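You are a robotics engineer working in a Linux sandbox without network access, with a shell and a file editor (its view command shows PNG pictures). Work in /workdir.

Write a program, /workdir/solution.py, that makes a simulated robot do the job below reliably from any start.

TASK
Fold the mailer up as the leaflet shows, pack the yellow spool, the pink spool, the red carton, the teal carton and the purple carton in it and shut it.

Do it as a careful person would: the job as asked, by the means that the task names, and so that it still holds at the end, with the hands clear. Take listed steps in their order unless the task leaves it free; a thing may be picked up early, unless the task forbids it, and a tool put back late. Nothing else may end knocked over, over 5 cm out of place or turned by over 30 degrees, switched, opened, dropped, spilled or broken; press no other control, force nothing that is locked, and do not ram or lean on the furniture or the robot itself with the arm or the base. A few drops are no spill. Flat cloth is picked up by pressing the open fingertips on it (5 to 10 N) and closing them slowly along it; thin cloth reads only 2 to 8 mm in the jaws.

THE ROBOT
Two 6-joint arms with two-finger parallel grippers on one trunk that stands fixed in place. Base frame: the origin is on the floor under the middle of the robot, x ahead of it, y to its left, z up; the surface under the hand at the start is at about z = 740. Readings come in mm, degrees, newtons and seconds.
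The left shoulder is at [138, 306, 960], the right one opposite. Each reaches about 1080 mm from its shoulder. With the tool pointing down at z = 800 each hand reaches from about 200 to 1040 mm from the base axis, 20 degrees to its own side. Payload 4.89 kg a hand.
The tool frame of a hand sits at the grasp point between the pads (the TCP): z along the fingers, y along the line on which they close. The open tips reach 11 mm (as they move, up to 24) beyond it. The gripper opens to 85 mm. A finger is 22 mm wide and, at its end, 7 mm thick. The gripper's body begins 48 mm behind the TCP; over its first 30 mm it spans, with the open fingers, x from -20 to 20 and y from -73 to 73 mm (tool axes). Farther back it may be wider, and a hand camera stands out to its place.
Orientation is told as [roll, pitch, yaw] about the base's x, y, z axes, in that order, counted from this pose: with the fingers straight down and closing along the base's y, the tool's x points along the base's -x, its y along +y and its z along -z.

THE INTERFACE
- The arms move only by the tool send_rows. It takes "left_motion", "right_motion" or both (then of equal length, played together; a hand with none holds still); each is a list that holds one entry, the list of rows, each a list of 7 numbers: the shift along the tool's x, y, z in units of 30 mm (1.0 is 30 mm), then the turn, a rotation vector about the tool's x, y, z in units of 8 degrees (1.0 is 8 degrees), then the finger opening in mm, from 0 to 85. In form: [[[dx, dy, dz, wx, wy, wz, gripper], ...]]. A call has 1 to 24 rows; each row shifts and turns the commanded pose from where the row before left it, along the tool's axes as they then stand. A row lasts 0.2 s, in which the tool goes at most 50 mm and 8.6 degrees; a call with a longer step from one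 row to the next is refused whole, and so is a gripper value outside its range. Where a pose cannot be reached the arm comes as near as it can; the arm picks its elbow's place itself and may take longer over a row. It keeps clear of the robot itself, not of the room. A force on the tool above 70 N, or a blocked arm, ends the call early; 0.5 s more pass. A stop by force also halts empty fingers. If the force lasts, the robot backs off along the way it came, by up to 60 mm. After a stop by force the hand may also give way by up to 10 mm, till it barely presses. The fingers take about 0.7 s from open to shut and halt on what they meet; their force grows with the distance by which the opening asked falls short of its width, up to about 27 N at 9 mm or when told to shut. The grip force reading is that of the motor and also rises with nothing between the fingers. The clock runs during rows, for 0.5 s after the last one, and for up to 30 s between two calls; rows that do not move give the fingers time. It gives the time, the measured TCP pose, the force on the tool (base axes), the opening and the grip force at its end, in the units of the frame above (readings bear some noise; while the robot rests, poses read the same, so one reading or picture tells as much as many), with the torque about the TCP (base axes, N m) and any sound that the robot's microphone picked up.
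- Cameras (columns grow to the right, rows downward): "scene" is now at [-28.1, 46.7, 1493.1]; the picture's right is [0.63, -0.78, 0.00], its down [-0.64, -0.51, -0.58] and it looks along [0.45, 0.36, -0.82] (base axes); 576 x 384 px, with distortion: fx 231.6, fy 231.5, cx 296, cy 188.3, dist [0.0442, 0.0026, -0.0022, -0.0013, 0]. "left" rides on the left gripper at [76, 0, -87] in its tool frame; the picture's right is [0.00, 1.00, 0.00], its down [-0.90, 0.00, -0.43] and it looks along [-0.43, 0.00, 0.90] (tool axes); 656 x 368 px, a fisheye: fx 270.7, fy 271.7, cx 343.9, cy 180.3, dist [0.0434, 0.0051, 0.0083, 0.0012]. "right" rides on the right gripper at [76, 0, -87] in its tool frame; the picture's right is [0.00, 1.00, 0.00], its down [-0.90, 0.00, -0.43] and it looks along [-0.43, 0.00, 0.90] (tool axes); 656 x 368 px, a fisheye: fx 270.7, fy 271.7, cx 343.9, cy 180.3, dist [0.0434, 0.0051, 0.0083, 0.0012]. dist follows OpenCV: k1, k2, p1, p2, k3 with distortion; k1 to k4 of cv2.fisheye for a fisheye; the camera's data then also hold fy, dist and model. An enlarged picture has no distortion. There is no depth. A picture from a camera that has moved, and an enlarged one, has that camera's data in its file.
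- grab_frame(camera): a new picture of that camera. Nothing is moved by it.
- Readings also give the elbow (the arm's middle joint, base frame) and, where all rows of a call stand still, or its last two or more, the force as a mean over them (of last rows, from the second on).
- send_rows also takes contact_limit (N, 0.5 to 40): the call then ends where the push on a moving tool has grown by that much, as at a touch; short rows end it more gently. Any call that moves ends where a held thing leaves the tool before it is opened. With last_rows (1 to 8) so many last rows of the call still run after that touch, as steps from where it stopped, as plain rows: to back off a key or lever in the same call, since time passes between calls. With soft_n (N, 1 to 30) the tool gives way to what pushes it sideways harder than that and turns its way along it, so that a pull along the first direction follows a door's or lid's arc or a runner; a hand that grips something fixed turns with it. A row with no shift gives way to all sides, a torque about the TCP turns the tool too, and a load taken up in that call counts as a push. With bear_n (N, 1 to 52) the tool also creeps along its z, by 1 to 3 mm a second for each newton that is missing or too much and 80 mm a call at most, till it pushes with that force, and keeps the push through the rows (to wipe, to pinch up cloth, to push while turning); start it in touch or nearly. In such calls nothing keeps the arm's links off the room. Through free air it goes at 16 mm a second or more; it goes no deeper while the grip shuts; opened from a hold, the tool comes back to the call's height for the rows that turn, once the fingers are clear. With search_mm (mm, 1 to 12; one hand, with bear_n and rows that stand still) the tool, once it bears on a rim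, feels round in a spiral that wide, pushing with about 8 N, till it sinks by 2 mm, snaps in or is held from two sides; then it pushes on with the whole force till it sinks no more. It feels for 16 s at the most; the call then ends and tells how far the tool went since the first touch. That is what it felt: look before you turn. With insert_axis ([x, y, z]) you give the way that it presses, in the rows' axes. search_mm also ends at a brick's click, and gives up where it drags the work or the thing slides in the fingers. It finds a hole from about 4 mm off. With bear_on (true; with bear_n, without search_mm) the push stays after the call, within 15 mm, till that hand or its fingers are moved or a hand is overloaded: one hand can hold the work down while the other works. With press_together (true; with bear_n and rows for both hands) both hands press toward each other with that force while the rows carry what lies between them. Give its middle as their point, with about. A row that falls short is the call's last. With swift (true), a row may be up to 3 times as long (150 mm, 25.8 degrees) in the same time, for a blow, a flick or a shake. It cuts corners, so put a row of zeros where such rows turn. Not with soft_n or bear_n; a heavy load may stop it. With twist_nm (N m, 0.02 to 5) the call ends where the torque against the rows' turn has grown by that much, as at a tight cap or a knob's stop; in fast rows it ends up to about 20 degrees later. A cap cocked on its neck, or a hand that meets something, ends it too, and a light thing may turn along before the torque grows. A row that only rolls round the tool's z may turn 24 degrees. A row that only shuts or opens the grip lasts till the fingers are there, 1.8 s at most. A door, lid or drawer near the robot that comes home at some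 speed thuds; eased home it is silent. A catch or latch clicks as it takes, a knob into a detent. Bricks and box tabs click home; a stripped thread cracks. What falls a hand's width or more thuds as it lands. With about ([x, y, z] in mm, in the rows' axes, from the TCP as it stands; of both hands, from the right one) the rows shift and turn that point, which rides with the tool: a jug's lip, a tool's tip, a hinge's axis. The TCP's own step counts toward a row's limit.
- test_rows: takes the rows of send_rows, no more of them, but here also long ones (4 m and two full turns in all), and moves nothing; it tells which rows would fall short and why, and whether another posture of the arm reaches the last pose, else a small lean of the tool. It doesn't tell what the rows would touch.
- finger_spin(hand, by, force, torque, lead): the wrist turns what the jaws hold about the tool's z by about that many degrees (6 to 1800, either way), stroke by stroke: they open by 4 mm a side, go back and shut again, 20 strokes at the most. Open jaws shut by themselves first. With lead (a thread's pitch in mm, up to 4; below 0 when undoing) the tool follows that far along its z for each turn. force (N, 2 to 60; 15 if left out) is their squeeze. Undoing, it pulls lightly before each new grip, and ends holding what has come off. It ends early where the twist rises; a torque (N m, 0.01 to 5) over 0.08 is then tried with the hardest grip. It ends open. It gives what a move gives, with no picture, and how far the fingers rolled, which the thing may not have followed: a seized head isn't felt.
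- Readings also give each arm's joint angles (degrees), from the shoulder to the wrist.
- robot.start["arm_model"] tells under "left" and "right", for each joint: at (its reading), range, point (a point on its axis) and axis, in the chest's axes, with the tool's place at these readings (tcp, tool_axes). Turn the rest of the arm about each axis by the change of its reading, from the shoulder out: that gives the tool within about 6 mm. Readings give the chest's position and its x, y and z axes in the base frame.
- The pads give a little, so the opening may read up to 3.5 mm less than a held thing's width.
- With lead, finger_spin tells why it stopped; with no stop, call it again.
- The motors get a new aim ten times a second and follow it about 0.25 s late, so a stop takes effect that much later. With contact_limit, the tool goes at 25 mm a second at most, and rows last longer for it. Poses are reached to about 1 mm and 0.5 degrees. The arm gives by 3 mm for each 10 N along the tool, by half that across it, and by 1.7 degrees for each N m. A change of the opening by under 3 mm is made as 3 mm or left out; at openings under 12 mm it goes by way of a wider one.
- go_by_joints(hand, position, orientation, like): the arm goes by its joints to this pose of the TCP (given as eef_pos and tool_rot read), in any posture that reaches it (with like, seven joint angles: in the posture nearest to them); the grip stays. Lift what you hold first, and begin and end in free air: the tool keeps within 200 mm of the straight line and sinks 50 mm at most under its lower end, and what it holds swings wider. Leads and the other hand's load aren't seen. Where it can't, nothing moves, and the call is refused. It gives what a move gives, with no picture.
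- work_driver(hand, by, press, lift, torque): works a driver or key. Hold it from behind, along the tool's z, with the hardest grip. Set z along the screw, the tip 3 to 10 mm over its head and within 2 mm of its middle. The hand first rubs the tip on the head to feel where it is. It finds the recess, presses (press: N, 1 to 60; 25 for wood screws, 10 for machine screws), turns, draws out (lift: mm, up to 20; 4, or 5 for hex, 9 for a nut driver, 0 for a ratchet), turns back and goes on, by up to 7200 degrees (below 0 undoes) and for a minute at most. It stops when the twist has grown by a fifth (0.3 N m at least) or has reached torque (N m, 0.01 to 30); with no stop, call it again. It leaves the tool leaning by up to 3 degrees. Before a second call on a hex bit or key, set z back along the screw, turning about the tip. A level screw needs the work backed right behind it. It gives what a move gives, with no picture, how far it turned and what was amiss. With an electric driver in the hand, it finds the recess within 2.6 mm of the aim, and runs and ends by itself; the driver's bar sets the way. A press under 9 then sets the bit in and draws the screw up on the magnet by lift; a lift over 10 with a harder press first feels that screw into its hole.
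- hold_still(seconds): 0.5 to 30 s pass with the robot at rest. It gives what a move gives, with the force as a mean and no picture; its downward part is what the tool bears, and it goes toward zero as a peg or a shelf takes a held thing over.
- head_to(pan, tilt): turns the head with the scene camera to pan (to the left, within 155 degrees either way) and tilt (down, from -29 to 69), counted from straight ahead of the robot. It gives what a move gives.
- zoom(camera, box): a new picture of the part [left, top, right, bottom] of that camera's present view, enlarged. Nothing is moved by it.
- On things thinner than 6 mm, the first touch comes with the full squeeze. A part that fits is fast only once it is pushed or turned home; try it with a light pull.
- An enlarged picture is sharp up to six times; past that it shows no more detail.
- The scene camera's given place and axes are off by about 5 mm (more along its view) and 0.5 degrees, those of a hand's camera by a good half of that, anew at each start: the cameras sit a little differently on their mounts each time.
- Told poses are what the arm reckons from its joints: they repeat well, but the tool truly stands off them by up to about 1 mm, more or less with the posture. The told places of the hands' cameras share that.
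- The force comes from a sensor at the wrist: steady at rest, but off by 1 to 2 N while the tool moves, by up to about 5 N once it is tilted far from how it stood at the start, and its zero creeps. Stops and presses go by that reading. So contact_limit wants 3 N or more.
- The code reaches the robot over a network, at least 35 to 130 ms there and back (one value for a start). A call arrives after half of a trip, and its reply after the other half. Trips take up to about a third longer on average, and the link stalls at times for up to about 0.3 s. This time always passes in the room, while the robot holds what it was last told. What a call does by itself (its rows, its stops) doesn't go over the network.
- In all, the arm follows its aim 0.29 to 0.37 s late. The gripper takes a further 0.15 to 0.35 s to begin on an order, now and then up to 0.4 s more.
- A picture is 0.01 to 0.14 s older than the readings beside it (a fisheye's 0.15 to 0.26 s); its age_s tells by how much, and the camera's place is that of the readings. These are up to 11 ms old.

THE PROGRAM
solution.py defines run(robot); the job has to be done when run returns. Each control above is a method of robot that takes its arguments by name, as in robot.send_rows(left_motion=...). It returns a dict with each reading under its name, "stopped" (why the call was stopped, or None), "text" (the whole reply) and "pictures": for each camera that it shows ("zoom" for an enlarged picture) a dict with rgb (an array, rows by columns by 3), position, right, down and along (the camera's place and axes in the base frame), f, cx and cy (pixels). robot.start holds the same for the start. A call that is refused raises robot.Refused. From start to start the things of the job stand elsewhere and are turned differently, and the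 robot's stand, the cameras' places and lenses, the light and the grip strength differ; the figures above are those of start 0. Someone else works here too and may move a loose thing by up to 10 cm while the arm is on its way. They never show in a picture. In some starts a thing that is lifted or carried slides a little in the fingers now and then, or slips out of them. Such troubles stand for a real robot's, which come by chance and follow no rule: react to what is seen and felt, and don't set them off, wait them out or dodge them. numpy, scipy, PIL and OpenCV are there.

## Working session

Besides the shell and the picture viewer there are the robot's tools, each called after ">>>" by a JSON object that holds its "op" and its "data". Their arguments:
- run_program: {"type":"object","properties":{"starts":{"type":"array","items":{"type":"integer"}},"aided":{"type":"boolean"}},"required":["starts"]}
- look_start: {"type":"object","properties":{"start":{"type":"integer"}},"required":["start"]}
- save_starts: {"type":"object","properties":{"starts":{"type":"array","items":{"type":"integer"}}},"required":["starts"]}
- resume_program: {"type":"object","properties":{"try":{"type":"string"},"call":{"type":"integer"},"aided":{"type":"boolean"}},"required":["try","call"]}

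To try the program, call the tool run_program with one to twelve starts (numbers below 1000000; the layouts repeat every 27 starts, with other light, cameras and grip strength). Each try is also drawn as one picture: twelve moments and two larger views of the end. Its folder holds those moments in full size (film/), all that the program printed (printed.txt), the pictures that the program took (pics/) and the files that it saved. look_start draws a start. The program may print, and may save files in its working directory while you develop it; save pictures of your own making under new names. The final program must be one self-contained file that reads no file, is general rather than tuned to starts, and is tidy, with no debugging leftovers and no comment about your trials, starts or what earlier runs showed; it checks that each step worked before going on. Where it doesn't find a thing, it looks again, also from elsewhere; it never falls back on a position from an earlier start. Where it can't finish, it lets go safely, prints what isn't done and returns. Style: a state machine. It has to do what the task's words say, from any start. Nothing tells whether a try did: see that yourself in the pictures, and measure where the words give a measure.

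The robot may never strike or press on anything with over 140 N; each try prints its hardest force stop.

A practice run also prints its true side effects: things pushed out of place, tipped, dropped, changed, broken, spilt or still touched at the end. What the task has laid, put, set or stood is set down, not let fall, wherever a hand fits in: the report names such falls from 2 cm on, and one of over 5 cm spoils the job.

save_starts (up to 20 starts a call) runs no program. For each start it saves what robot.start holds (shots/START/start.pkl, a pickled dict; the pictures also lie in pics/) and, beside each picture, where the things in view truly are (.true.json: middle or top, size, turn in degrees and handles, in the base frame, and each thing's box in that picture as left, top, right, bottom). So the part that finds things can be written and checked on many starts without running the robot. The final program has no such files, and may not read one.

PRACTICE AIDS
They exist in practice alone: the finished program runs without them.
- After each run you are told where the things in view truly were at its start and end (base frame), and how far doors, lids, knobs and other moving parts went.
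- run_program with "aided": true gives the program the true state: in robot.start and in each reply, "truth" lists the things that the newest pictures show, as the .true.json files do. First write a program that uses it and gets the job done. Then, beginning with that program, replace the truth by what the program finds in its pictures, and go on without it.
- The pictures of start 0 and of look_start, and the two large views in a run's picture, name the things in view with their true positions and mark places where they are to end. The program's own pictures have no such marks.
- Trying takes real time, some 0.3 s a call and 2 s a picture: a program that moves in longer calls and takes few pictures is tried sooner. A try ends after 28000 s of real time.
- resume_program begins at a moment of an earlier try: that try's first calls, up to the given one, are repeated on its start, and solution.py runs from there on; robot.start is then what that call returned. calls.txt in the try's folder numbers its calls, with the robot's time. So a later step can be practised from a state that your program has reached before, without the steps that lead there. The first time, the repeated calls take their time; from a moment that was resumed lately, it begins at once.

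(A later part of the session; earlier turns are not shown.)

```bash
cd /workdir && cat src/i_job.py
```

```text
# ---------------------------------------------------------------- the job

SLOTS = {  # in the order of packing: the place in the box, the way the jaws close and the width between them
    "purple carton": ((0, 46), 90, 32),
    "red carton": ((0, 7), 0, 52),
    "teal carton": ((0, -33.5), 0, 52),
    "yellow spool": ((-59, 1), 90, 50),
    "pink spool": ((59, 1), 90, 50),
}
OVER_CORNER = vec(-94, -70, HOVER + 10), HOLD_CORNER
SIDE_OF = {1: "right", -1: "left"}
LOCKED = {"front wall": 90, "wall top": 92, "inner wall": 87, "left side": 90, "right side": 90,
          "left front ear": 90, "right front ear": 90}
ROLLED = [{"front wall": wall, "wall top": top, "inner wall": inner}
          for wall, top, inner in ((0, 5, 12), (0, 15, 32), (25, 15, 30), (50, 25, 65), (50, 45, 70))]
SHUT = {"back wall": 89, "lid": 90, "flap": 88, "left back ear": 90, "right back ear": 90}
AJAR = [{"back wall": wall, "lid": lid, "flap": flap}
        for wall, lid, flap in ((88, 82, 88), (87, 75, 90), (82, 66, 55), (78, 56, 50), (72, 47, 50), (65, 38, 50),
                                (52, 25, 50), (45, 12, 50))]


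def moved(pose, before):
    return np.linalg.norm((pose - before) * (1, 1, 3))


def grip_widths(name):
    return [size for size in set(ITEMS[name][:2]) if size < 60]


class State(enum.Enum):
    SURVEY = "find the mailer and the things"
    ARRANGE = "make room to work"
    SIDES = "fold up the sides"
    EARS = "fold in the ears"
    FRONT = "roll over the front wall and lock its tabs"
    WINGS = "crease the wings"
    FLAP = "crease the flap"
    BACK = "fold up the back wall"
    PACK = "pack the things"
    SHUT = "shut the lid"
    DONE = "done"


class Job:
    """The state machine. Each state's method does one piece of work, checks it and returns the next state."""

    def __init__(self, robot):
        self.rig = Rig(robot)
        self.pose, self.angles, self.items, self.packed = None, {}, {}, {}
        self.places, self.calibrated_at, self.margin = None, None, 0
        self.outcomes, self.missed = [], []
        self.strays, self.stuck, self.tries = set(), set(), collections.Counter()
        self.handlers = {State.SURVEY: self.survey, State.ARRANGE: self.arrange, State.SIDES: self.fold_side,
                         State.EARS: self.fold_ears, State.FRONT: self.fold_front, State.WINGS: self.crease_wing,
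                         State.FLAP: self.crease_flap, State.BACK: self.fold_back, State.PACK: self.pack_item,
                         State.SHUT: self.shut_lid}

    def run(self, state=State.SURVEY):
        failures = collections.Counter()
        while state is not State.DONE:
            try:
                state = self.handlers[state]()
            except (Failed, ValueError) as trouble:
                print(f"Trouble trying to {state.value}: {trouble}.")
                failures[state, len(self.packed)] += 1
                self.margin += 10 * (isinstance(trouble, OutOfReach) and state not in (State.ARRANGE, State.PACK))
                self.let_go()
                if max(failures.values()) > 5:
                    print("Not done: " + ", ".join(left.value for left in self.remaining()) + ".")
                    break
                state = State.SURVEY if self.places is None else State.ARRANGE
        self.withdraw()

    # ---- what is known

    def unfolded(self, part, least):
        """The mirrors that bring a panel which is not yet folded to the right hand."""
        return [mirror for mirror, side in SIDE_OF.items() if self.angles.get(f"{side} {part}", 0) < least]

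    def remaining(self):
        angle = self.angles.get
        pending = {State.SIDES: self.unfolded("side", 75),
                   State.EARS: self.unfolded("front ear", 70) + self.unfolded("back ear", 70),
                   State.FRONT: angle("front wall", 0) < 80,
                   State.WINGS: self.unfolded("wing", 80), State.FLAP: angle("flap", 0) < 35,
                   State.BACK: angle("back wall", 0) < 25, State.PACK: len(self.packed) < len(SLOTS),
                   State.SHUT: angle("lid", 0) < 85}
        return [state for state, waiting in pending.items() if waiting]

    def next_state(self):
        return State.ARRANGE if self.strays else (self.remaining() + [State.DONE])[0]

    def parts_left(self):
        users = {"sides": {State.SIDES, State.EARS, State.WINGS}, "front": {State.FRONT},
                 "flap": {State.FLAP}, "back": {State.BACK}, "lid": {State.SHUT}}
        return [part for part, states in users.items() if states & set(self.remaining())]

    def is_box(self):
        return State.BACK not in self.remaining()

    def loose_items(self):
        return {name: pose for name, pose in self.items.items() if name not in self.packed}

    def on_mailer(self, pose):
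        """A thing's pose in the mailer's frame."""
        return vec(*Frame(self.pose).local((*pose[:2], 0))[:2], wrap(2 * (pose[2] - self.pose[2])) / 2)

    def in_box(self, name):
        x, y, _ = self.on_mailer(self.items[name])
        return abs(x) < 90 and -62 < y < 72

    def in_slot(self, name, pose, extra=0):
        leeway = (vec(7, 5, 6) + 2 * self.tries[name] if "carton" in name else vec(7, 18, 90)) + extra
        return self.is_box() and (abs(self.on_mailer(pose) - (*SLOTS[name][0], 0)) < leeway).all()

    def things(self, without=None):
        """Points on the mailer and on the things that lie about."""
        points = [Frame(self.pose).point(card_points(self.angles))]
        for name, pose in self.items.items():
            if name != without:
                points += [(*pose[:2], BENCH_Z + ITEM_HEIGHT) + item_outline(name, pose[2]) * size for size in (1, 0.5)]
        return cKDTree(np.concatenate(points))

    # ---- getting about

    def travel(self, **goals):
        self.rig.travel(goals, self.things())

    def park(self, *hands):
        away = {hand: self.rig.parked[hand] for hand in hands
                if np.linalg.norm(self.rig.aim[hand].tip - self.rig.parked[hand].tip) > 10}
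        if away:
            self.travel(**away)

    def let_go(self):
        """Puts back a thing that is held, opens the fingers and takes both hands up and off the work."""
        if self.rig.held:
            self.put_back()
        for hand in HANDS:
            width = self.rig.width(hand)
            aim = self.rig.aim[hand] = self.rig.measured(hand, min(width + 22, 85) if width > 1 else 0)
            rise = max(BENCH_Z + HOVER + 20 - aim.tip[2], 10)
            with contextlib.suppress(Failed):
                self.rig.play({hand: [aim] * 6 + [raised(aim, rise)]}, step=20, insist=2)

    def withdraw(self):
        if self.rig.parked:
            with contextlib.suppress(Failed):
                self.park(*HANDS)

    def hands(self, mirror):
        frame = Frame(self.pose, mirror)
        return Hand(self.rig, frame.left, frame), Hand(self.rig, frame.right, frame)

    def approach(self, mirror, left, right):
        """Brings both hands to stops over the mailer, makes sure where it lies and returns them."""
        for _ in range(3):
            before = self.pose
            stops = zip(self.hands(mirror), (left, right))
            self.travel(**{hand.name: hand.way((*stop, 0)[:3])[hand.name][0] for hand, stop in stops})
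            self.locate()
            if moved(self.pose, before) < 12:
                return self.hands(mirror)
            if work_ease(self.rig.room, self.pose[None], self.parts_left())[0] < 2:
                break
        raise Failed("the mailer has been moved")

    def take_hold(self, mirror, spot, axes, force, against, ready):
        """The left hand holds the card down at a spot while the right one gets ready. Returns both."""
        holder, _ = self.approach(mirror, (vec(*spot, HOVER), axes), ready)
        hold(holder, spot, axes, force, against)
        before = self.pose
        self.locate()
        if moved(self.pose, before) > 8:
            raise Failed("the mailer has been moved")
        return self.hands(mirror)

    # ---- looking

    def mailer_views(self):
        middle = Frame(self.pose).point(MIDDLE)
        near = [hand for hand in HANDS if np.linalg.norm(self.rig.aim[hand].tip - middle) < 400]
        return [self.rig.zoom(np.vstack(outlines(self.pose, self.angles)))] + [self.rig.look(hand) for hand in near]

    def locate(self, shapes=None):
        """Finds the mailer's pose anew, taking it to have one of these shapes. Returns the pictures."""
        shapes = shapes or [self.angles] + [{**self.angles, **ajar} for ajar in AJAR if self.tries["lid"]]
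        known = self.pose
        for attempt, least in enumerate((0.55, 0.55, 0.45)):
            if attempt > 1 and not self.rig.held:
                self.park(*HANDS)
            if attempt:
                scene, yaws = self.rig.look("scene"), known[2] + np.arange(-45, 46, 5)
                guess, share = max((search_mailer(scene, angles, known, yaws) for angles in shapes), key=second)
                self.pose = guess if share > 0.35 else known
            views = self.mailer_views()
            for angles in by_likeness(views, self.pose, shapes):
                pose, _, share = fit_mailer(views, self.pose, angles, loose=list(angles),
                                            reaches=(12, 6) if self.calibrated_at is None else (10, 4, 2))
                if share > least:
                    self.pose, self.angles = pose, angles
                    for name, (x, y, turn) in self.packed.items():
                        self.items[name] = vec(*Frame(pose).point((x, y, 0))[:2], pose[2] + turn)
                    return views
        self.pose = known
        raise Failed("the mailer is not to be seen")

    def expect(self, *outcomes):
        """Names the ways in which the creases may stand after the next piece of work, the wanted one first."""
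        self.outcomes = [{**self.angles, **outcome} for outcome in outcomes]

    def reconsider(self):
        """Finds the mailer's pose, and which of the expected shapes it has."""
        views = self.locate(self.outcomes)
        if self.outcomes:
            if len(views) == 1:
                views += self.look_over(Frame(self.pose).origin)
            self.angles, self.outcomes = by_likeness(views, self.pose, self.outcomes)[0], []

    def confirm(self):
        """Checks in pictures that the creases stand as wanted."""
        wanted = self.outcomes[0]
        self.reconsider()
        if self.angles is not wanted:
            raise Failed("the card has sprung back")

    def calibrate(self):
        """Learns how the cameras sit on their mounts from pictures of the flat blank. Returns the pictures."""
        for _ in range(3):
            self.park(*HANDS)
            self.locate()
            before, views = self.pose, []
            for hand in HANDS:
                for pose in self.rig.viewpoints(hand, Frame(self.pose).point(MIDDLE), 2, self.things()):
                    self.travel(**{hand: pose})
                    views.append(self.rig.look(hand))
                self.park(hand)
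            views += self.locate()[:1]
            if np.linalg.norm(self.pose - before) < 4:
                self.pose, _, share = fit_mailer(views, self.pose, {}, cameras=CAMERAS, reaches=(20, 10, 4, 2))
                if share > 0.6:
                    self.calibrated_at = self.pose
                    return views
        raise Failed("the pictures of the blank do not agree")

    def spot_item(self, name, views, least=0.54):
        """The pose of a thing in the picture that shows it best, or None."""
        distance = np.linalg.norm(MAP - Frame(self.pose).point(MIDDLE), axis=-1)
        allowed = (self.rig.room.inset(MAP) > -10) & (distance < 640)
        pose, score = max((find_item(view, name, allowed) for view in views), key=second)
        return pose if score > least else None

    def look_over(self, target, count=1, slanting=False):
        """Pictures of a place from the nearer hand."""
        hand, views = min(HANDS, key=lambda hand: np.linalg.norm(shoulder(hand) - target)), []
        for viewpoint in self.rig.viewpoints(hand, target, count, self.things(), slanting):
            self.park(OTHER[hand])
            self.travel(**{hand: viewpoint})
            views.append(self.rig.look(hand))
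        self.learn(views)
        return views

    def learn(self, views):
        self.rig.room.learn(views, outlines(self.pose, self.angles) + [footprint(*item) for item in self.items.items()])

    def search_item(self, name, least=0.54):
        """Looks for a thing again, first from where the hands are, then from over the bench."""
        pose = self.spot_item(name, [self.rig.look(camera) for camera in CAMERAS], least)
        room = self.rig.room
        middle = room.bench.local(Frame(self.pose).point(MIDDLE))
        targets = [room.bench.point((middle[0] + x, y, 0))
                   for x, y in ((0, 250), (-300, 180), (280, 180), (-300, 400), (280, 400))]
        if name in self.items:
            targets.insert(0, vec(*self.items[name][:2], BENCH_Z))
        for target in targets:
            if pose is None:
                pose = self.spot_item(name, self.look_over(target) + [self.rig.look("scene")], least)
        if pose is None:
            raise Failed(f"the {name} is not to be seen")
        self.items[name] = pose

    # ---- handling the things

    def grip_option(self, hand, middle, axes, width, things):
        """A grip round a point: its ease, the hand, the pose with open jaws and the width between them."""
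        lean = np.linalg.norm(lean_and_camera(axes)[0])
        tip = middle + axes[:, 2] * (TIP[2] - tip_depth(width) + 6 - 0.1 * lean)
        grips = [Pose(tip, axes, min(width + spare, 85)) for spare in (22, 11)]
        squeeze, grip = max(((min(jaw_gap(grip, things), 0), grip) for grip in grips), key=first)
        tips = tip + np.outer((8, 45, HOVER), Z)
        ease, balls = self.rig.ease_alone(hand, tips, np.tile(axes, (3, 1, 1)), grip.opening)
        detour = abs(solve_arm(hand, tip, axes)[0][5]) / 60 + np.linalg.norm(tip - shoulder(hand)) / 200 + lean / 3
        ease = min(ease.min(), hand_gap(balls, things).min() + 10, 25) + 2 * squeeze - 3 * (grip is grips[1])
        return ease - detour + 5, hand, grip, width

    def best_grip(self, name, hands, widths, leans=(0,)):
        """The easiest way to grip a thing that lies flat."""
        pose, things = self.items[name], self.things(without=name)
        middle = vec(*pose[:2], BENCH_Z + THICK * self.in_box(name) + 8)
        return max((self.grip_option(hand, middle, tool(pose[2] + turn, lean, pose[2] + turn), width, things)
                    for hand, width, lean, turn in itertools.product(hands, widths, leans, range(0, 360, 15))
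                    if "spool" in name or (turn + 90 * (width == ITEMS[name][0])) % 180 == 0), key=first)

    def fallen_grip(self, name, middle, axes):
        """The best grip on a thing that stands or leans: merit, hand, pose, width, and the lean that lays it down."""
< truncated lines 308-473 >
...me, [min(HANDS, key=cost)], widths, leans)
        _, place, yaw = self.free_place(name, hand, grip, route)
        self.carry(name, hand, place, 12)
        self.set_down(name, hand, place, yaw)

    def recover(self, name):
        """Looks at how a stray thing lies. Returns whether it can stay like that, else moves it."""
        target = vec(*self.items[name][:2], BENCH_Z + ITEM_HEIGHT)
        views = self.look_over(target, 3, slanting=True)
        for view in views:
            mask_walls(view, self.pose, self.angles, target)
        middle, axes = fit_fallen(views, name, self.items[name], self.in_box(name))
        self.items[name] = vec(*middle[:2], azimuth(axes[:, 0]))
        flat = abs(axes[2, 2]) > cos(12) and middle[2] < BENCH_Z + 18
        if flat and self.in_slot(name, self.items[name]):
            self.packed[name] = self.on_mailer(self.items[name])
            return True
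        option = self.best_grip(name, HANDS, grip_widths(name)) if flat else self.fallen_grip(name, middle, axes)
        steep = abs(axes[2, 2]) < cos(40)
        if self.is_box() and self.in_box(name) and (option[0] < -15 * steep or name in self.stuck):
            self.stuck.discard(name)
            half_height = 0.5 / max(abs(axes[2]) / (*ITEMS[name][:2], ITEM_HEIGHT))
            if self.draw_clear(name, middle[2] - BENCH_Z + half_height):
                return False
        if not flat:
            self.lay_flat(name, middle, *option)
        return flat

    def draw_clear(self, name, height):
        """Drags a thing in the box to its slot or away from the walls. Returns whether there was a way to go."""
        spot, goal = self.on_mailer(self.items[name])[:2], vec(*SLOTS[name][0])
        if np.linalg.norm(spot - goal) > (60 if "spool" in name else 25):
            goal = vec(math.copysign(60, spot[0]), 1) if abs(spot[0]) > 30 else vec(0, -15)
        self.tries[name] += 0.5
        if np.linalg.norm(spot - goal) < 4:
            return False
        mirror = 1 if spot[0] > 0 else -1
        top = vec(abs(spot[0]), spot[1], height)
        holder, worker = self.approach(mirror, OVER_CORNER, (vec(*top[:2], HOVER + 10), UPRIGHT))
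        hold_corner(holder)
        drag_item(worker, top, goal * (mirror, 1))
        holder.rise(HOVER + 20)
        self.items[name][:2] = Frame(self.pose).point((*goal, 0))[:2]
        return True

    def lay_flat(self, name, middle, merit, hand, grip, width, lean):
        """Takes a thing that stands or leans, and lays it on a free place."""
        if merit < -25:
            raise Failed(f"the hands have no room at the {name}")
        camera = azimuth(grip.axes[:, 1]) + 90
        self.items[name][2] = camera + 90 * (width == ITEMS[name][0])
        lying = vec(*middle[:2], BENCH_Z + 9)
        laid = self.grip_option(hand, lying, tool(camera, lean, camera), width, self.things())[2]
        _, place, yaw = self.free_place(name, hand, laid._replace(opening=width), self.pose[None])
        self.park(OTHER[hand])
        self.travel(**{hand: raised(grip, HOVER)})
        if not self.take(name, hand, grip, width, 45):
            raise Failed(f"the {name} cannot be gripped")
        self.rig.play({hand: [raised(self.rig.aim[hand], 50)]}, step=20)
        self.carry(name, hand, place, 45)
        self.set_down(name, hand, place, yaw, slack=45)

    def slide(self, route):
        """Slides the mailer along the first part of a route: the blank under fingertips, the box by its front wall."""
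        def lies_flat(name):
            return name is None or (not self.angles.get(name) and lies_flat(PANELS[name][0]))

        def poses(pose, height, opening):
            return {hand: Pose(Frame(pose).point(spot + Z * height), Frame(pose).tool(axes), opening)
                    for hand, (spot, axes) in fingers.items()}

        def play(*stops, **how):
            self.rig.play({hand: [stop[hand] for stop in stops] for hand in fingers}, **how)

        if self.is_box():
            (part, fingers), opening = plan_drag(self.rig.room, route[:6], WALL_SPOTS, (0, 180)), 30
        else:
            (part, fingers), opening = plan_push(self.rig.room, route, list(filter(lies_flat, PUSH_SPOTS))), 0
        self.park(*(set(HANDS) - set(fingers)))
        self.travel(**poses(self.pose, HOVER, opening))
        self.locate()
        if moved(self.pose, part[0]) > 12:
            return
        play(poses(self.pose, 12 + opening, opening), pause=2)
        self.locate()
        if moved(self.pose, part[0]) > 15:
            return
        play(poses(self.pose, -0.5, opening), step=2.5, pause=1, insist=1)
        if opening:
            play(poses(self.pose, -0.5, 0), pause=5, insist=1)
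        play(*(poses(pose + (self.pose - part[0]), -0.5, 0) for pose in part), step=14, pause=1, insist=3)
        self.pose = part[-1]
        if opening:
            play(poses(self.pose, -0.5, opening), pause=5, insist=1)
        play(poses(self.pose, 10, opening), poses(self.pose, HOVER + 30, opening), pause=2)
        self.locate()

    # ---- the states

    def survey(self):
        """Finds the blank, the bench, the obstacles and the five things."""
        rig = self.rig
        views = [rig.look(camera) for camera in CAMERAS]
        pan, tilt = rig.readings["head pan, tilt"]
        for turn in (-35, 35, 0):
            self.pose, share = search_mailer(views[0], {}, (600, 0), range(-180, 180, 5))
            if share > 0.45:
                break
            views[0] = rig.turn_head(pan + turn, tilt)
        else:
            raise Failed("the blank is not to be seen")
        rig.room = Room(*find_bench(views[0], self.pose))
        self.items = {}
        self.learn([rig.balanced(view) for view in views])
        rig.find_parking(self.pose)
        fresh = self.calibrate() + [rig.look(camera) for camera in CAMERAS]
        rig.room = Room(*find_bench(views[0], self.pose))
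        self.learn(views + fresh)
        self.items = {name: pose for name in ITEMS if (pose := self.spot_item(name, fresh)) is not None}
        for name in ITEMS:
            if name not in self.items:
                self.search_item(name)
            self.learn([])
            if on_map(rig.room.tall, self.items[name]) < 170:
                self.look_over(vec(*self.items[name][:2], BENCH_Z))
        self.places = work_places(rig.room)
        return State.ARRANGE

    def arrange(self):
        """Takes one step toward a clear working place: recovers a stray, moves a thing aside or slides the mailer."""
        self.reconsider()
        self.tries["arranging", len(self.packed)] += 1
        if self.tries["arranging", len(self.packed)] > 30:
            raise Failed("it comes to no end")
        for name in sorted(self.strays):
            self.search_item(name, 0.4)
            if not self.recover(name):
                return State.ARRANGE
            self.strays.remove(name)
        route, blocking = self.pose[None], []
        if not self.is_box() or work_ease(self.rig.room, route, self.parts_left())[0] < 2 + self.margin:
            route = plan_slide(self.rig.room, self.places, self.pose, self.loose_items(), self.parts_left(),
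                               self.margin)
            blocking = in_the_way(route, self.loose_items())
        if blocking:
            self.put_aside(blocking[0], route)
        elif len(route) > 1:
            self.slide(route)
        else:
            self.rig.find_parking(self.pose)
            if not self.angles and np.linalg.norm((self.pose - self.calibrated_at)[:2]) > 40:
                self.calibrate()
            if self.packed and not self.angles["lid"] > 20:
                self.check_contents()
            return self.next_state()
        return State.ARRANGE

    def raise_panel(self, mirror, name, outcomes, holding, crease, out, length, top):
        """One hand holds the card down while the other lifts a panel by its edge and folds it over."""
        axes = UPRIGHT if out[0] else SIDEWAYS
        holder, worker = self.take_hold(mirror, *holding, 35, out, (crease + out * (length + 15) + Z * HOVER, axes))
        self.expect(*outcomes)
        if self.angles.get(name, 0) < 15:
            lift_edge(worker, crease, out, length, axes, force=10 if out[0] else 12, top=42)
        fold_panel(worker, crease, out, length, axes, top, seconds=4 if top > 90 else 1)
        holder.rise(HOVER + 20)
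        self.confirm()
        return self.next_state()

    def fold_side(self):
        """Folds one side well past upright, so that it springs back to upright."""
        mirror = self.unfolded("side", 75)[0]
        side, front, back = (f"{SIDE_OF[mirror]} {part}" for part in ("side", "front ear", "back ear"))
        outcomes = [{side: angle, front: ear, back: ear} for angle, ear in ((90, -35), (0, 0), (25, 0), (50, 0))]
        return self.raise_panel(mirror, side, outcomes, ((-45, 0), HOLD_BESIDE), X * SIDE_X, X, SIDE_LEN, 165)

    def fold_ears(self):
        """Folds in the two ears of one side."""
        mirror = min(self.unfolded("front ear", 70) + self.unfolded("back ear", 70))
        side, front, back = (f"{SIDE_OF[mirror]} {part}" for part in ("side", "front ear", "back ear"))
        holder, worker = self.take_hold(mirror, (-45, 0), HOLD_BESIDE, 22, 0, (vec(145, -95, HOVER), UPRIGHT))
        self.expect(*({side: 88, front: a, back: b} for a in (82, 10, -35) for b in (94, 10, -35)))
        for ear, end, top in ((front, -1, 150), (back, 1, 170)):
            if self.angles[ear] < 70:
                fold_ear(worker, end, -62, top)
        stand_side(worker)
        holder.rise(HOVER + 20)
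        before = self.pose
        self.confirm()
        if moved(self.pose, before) > 8:
            self.angles = {**self.angles, front: 10, back: 10}
            raise Failed("the mailer has moved under the hands")
        return self.next_state()

    def fold_front(self):
        """Rolls the front wall over the ears and presses its tabs into their slots."""
        holder, worker = self.take_hold(better_mirror(self.rig.room, self.pose, "front"), (10, 20), HOLD_BEHIND, 38, -Y,
                                        (vec(25, -186, HOVER), SIDEWAYS))
        self.expect(LOCKED, *ROLLED)
        wall = self.angles.get("front wall", 0)
        if self.angles.get("inner wall", 0) < 20:
            lift_edge(worker, vec(25, -125, 0), -Y, 47, SIDEWAYS, force=14, top=58)
        if wall < 35:
            roll_front(worker)
        else:
            stand_front(worker)
        self.rig.heard = ""
        pinch_front(holder, worker)
        press_tabs(worker, holder)
        self.confirm()
        return self.next_state()

    def crease_wing(self):
        """Folds in one wing while the bench still backs the lid."""
        mirror = self.unfolded("wing", 80)[0]
        wing = f"{SIDE_OF[mirror]} wing"
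        return self.raise_panel(mirror, wing, [{wing: angle} for angle in (92, 0, 25, 50)], ((-40, 200), HOLD_BESIDE),
                                vec(WING_X, 200, 0), X, WING_LEN, 165)

    def crease_flap(self):
        """Folds the flap only so far that it stays springy and holds the shut lid."""
        mirror = better_mirror(self.rig.room, self.pose, "flap")
        return self.raise_panel(mirror, "flap", [{"flap": angle} for angle in (48, 0, 18)], ((0, 160), HOLD_BEFORE),
                                Y * FLAP_Y, Y, FLAP_LEN, 88)

    def fold_back(self):
        """Raises the back wall, which then leaves the lid standing open."""
        holder, worker = self.approach(better_mirror(self.rig.room, self.pose, "back"), OVER_CORNER,
                                       (vec(40, FLAP_Y, HOVER), SIDEWAYS, 72))
        hold_corner(holder)
        self.expect(*({"back wall": wall, "lid": lid} for wall, lid in ((39, 2), (0, 0), (12, 2), (0, 35))))
        swing_back_wall(worker)
        holder.rise(HOVER + 20)
        self.confirm()
        return self.next_state()

    def pack_item(self):
        """Sets the next thing down in its slot."""
        name = next(name for name in SLOTS if name not in self.packed)
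        (x, y), closing, width = SLOTS[name]
        if "carton" in name:
            offsets = [at[1] - SLOTS[other][0][1] for other, at in self.packed.items() if "carton" in other]
            y += np.clip(min(offsets, default=0), -4, 0)
        if self.best_grip(name, HANDS, [width])[0] < 0:
            self.put_aside(name, self.pose[None])
        hand, _ = self.pick(name, HANDS, [width])

        def place(camera):
            frame = Frame(self.pose)
            return Pose(frame.point((x, y, THICK + 2 + tip_depth(width) - TIP[2])), frame.tool(tool(camera)), width)

        def merit(camera):
            tip, axes, _ = place(camera)
            wrists = [solve_arm(hand, *pose[:2])[0][5] for pose in (place(camera), self.rig.aim[hand])]
            return (min(self.rig.ease_alone(hand, tip + Z * 30, axes, width)[0], 15)
                    - abs(wrists[0] - wrists[1]) / 60 - 5 * (wrap(camera) == 90))

        camera = max((closing - 90, closing + 90), key=merit)
        for _ in range(3):
            before = self.pose
            self.carry(name, hand, place(camera), 56)
            self.locate()
            if moved(self.pose, before) < 12:
                break
        self.set_down(name, hand, place(camera), self.pose[2])
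        view = self.rig.look(hand)
        mask_walls(view, self.pose, self.angles, place(camera).tip + Z * ITEM_HEIGHT)
        self.items[name], score = fit_item(view, name, self.items[name], THICK)
        self.tries[name] += 1
        if not self.in_slot(name, self.items[name]):
            self.strays.add(name)
            raise Failed(f"the {name} is not in its place")
        self.packed[name] = self.on_mailer(self.items[name])
        if score < 0.35 or len(self.packed) == len(SLOTS):
            self.check_contents()
        return self.next_state()

    def check_contents(self):
        """Looks into the box from above; a packed thing that no picture shows in its slot counts as stray."""
        views = self.look_over(Frame(self.pose).origin) + self.locate()
        for name in list(self.packed):
            fits = (fit_item(view, name, self.items[name], THICK) for view in views)
            if not any(score > 0.3 and self.in_slot(name, pose, extra=vec(2, 2, 10)) for pose, score in fits):
                del self.packed[name]
                self.strays.add(name)

    def shut_lid(self):
        """Shuts the lid with its wings and its flap inside the walls."""
        tucker, pusher = self.approach(better_mirror(self.rig.room, self.pose, "lid"), OVER_CORNER,
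                                       (vec(-20, 265, 170), BACKWARD))
        self.tries["lid"] += 1
        swing_lid(tucker, pusher)
        tuck_flap(tucker, pusher, min(1.5 + 2 * self.tries["lid"], 7))
        self.rig.wait(4)
        self.expect(SHUT, *AJAR)
        self.confirm()
        return self.next_state()


def run(robot):
    Job(robot).run()
```

```bash
cd /workdir && sed -i 's/y += np.clip(min(offsets, default=0), -4, 0)/y += np.clip(min(offsets, default=0) + 1, -3, 0)/' src/i_job.py && grep -n "offsets" src/i_job.py && dev/build && python3 dev/lint.py; grep -n "open(\|truth\|pickle\|import " solution.py; cp -r src /tmp/src_078; cp solution.py /tmp/solution_078.py
```

```text
714:            offsets = [at[1] - SLOTS[other][0][1] for other, at in self.packed.items() if "carton" in other]
715:            y += np.clip(min(offsets, default=0) + 1, -3, 0)
2260 solution.py
09:20:38
long lines 0
6:import collections
7:import contextlib
8:import enum
9:import itertools
10:import math
11:import operator
12:import re
14:import cv2
15:import numpy as np
16:from scipy import ndimage, optimize
17:from scipy.spatial import cKDTree
18:from scipy.spatial.transform import Rotation
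```

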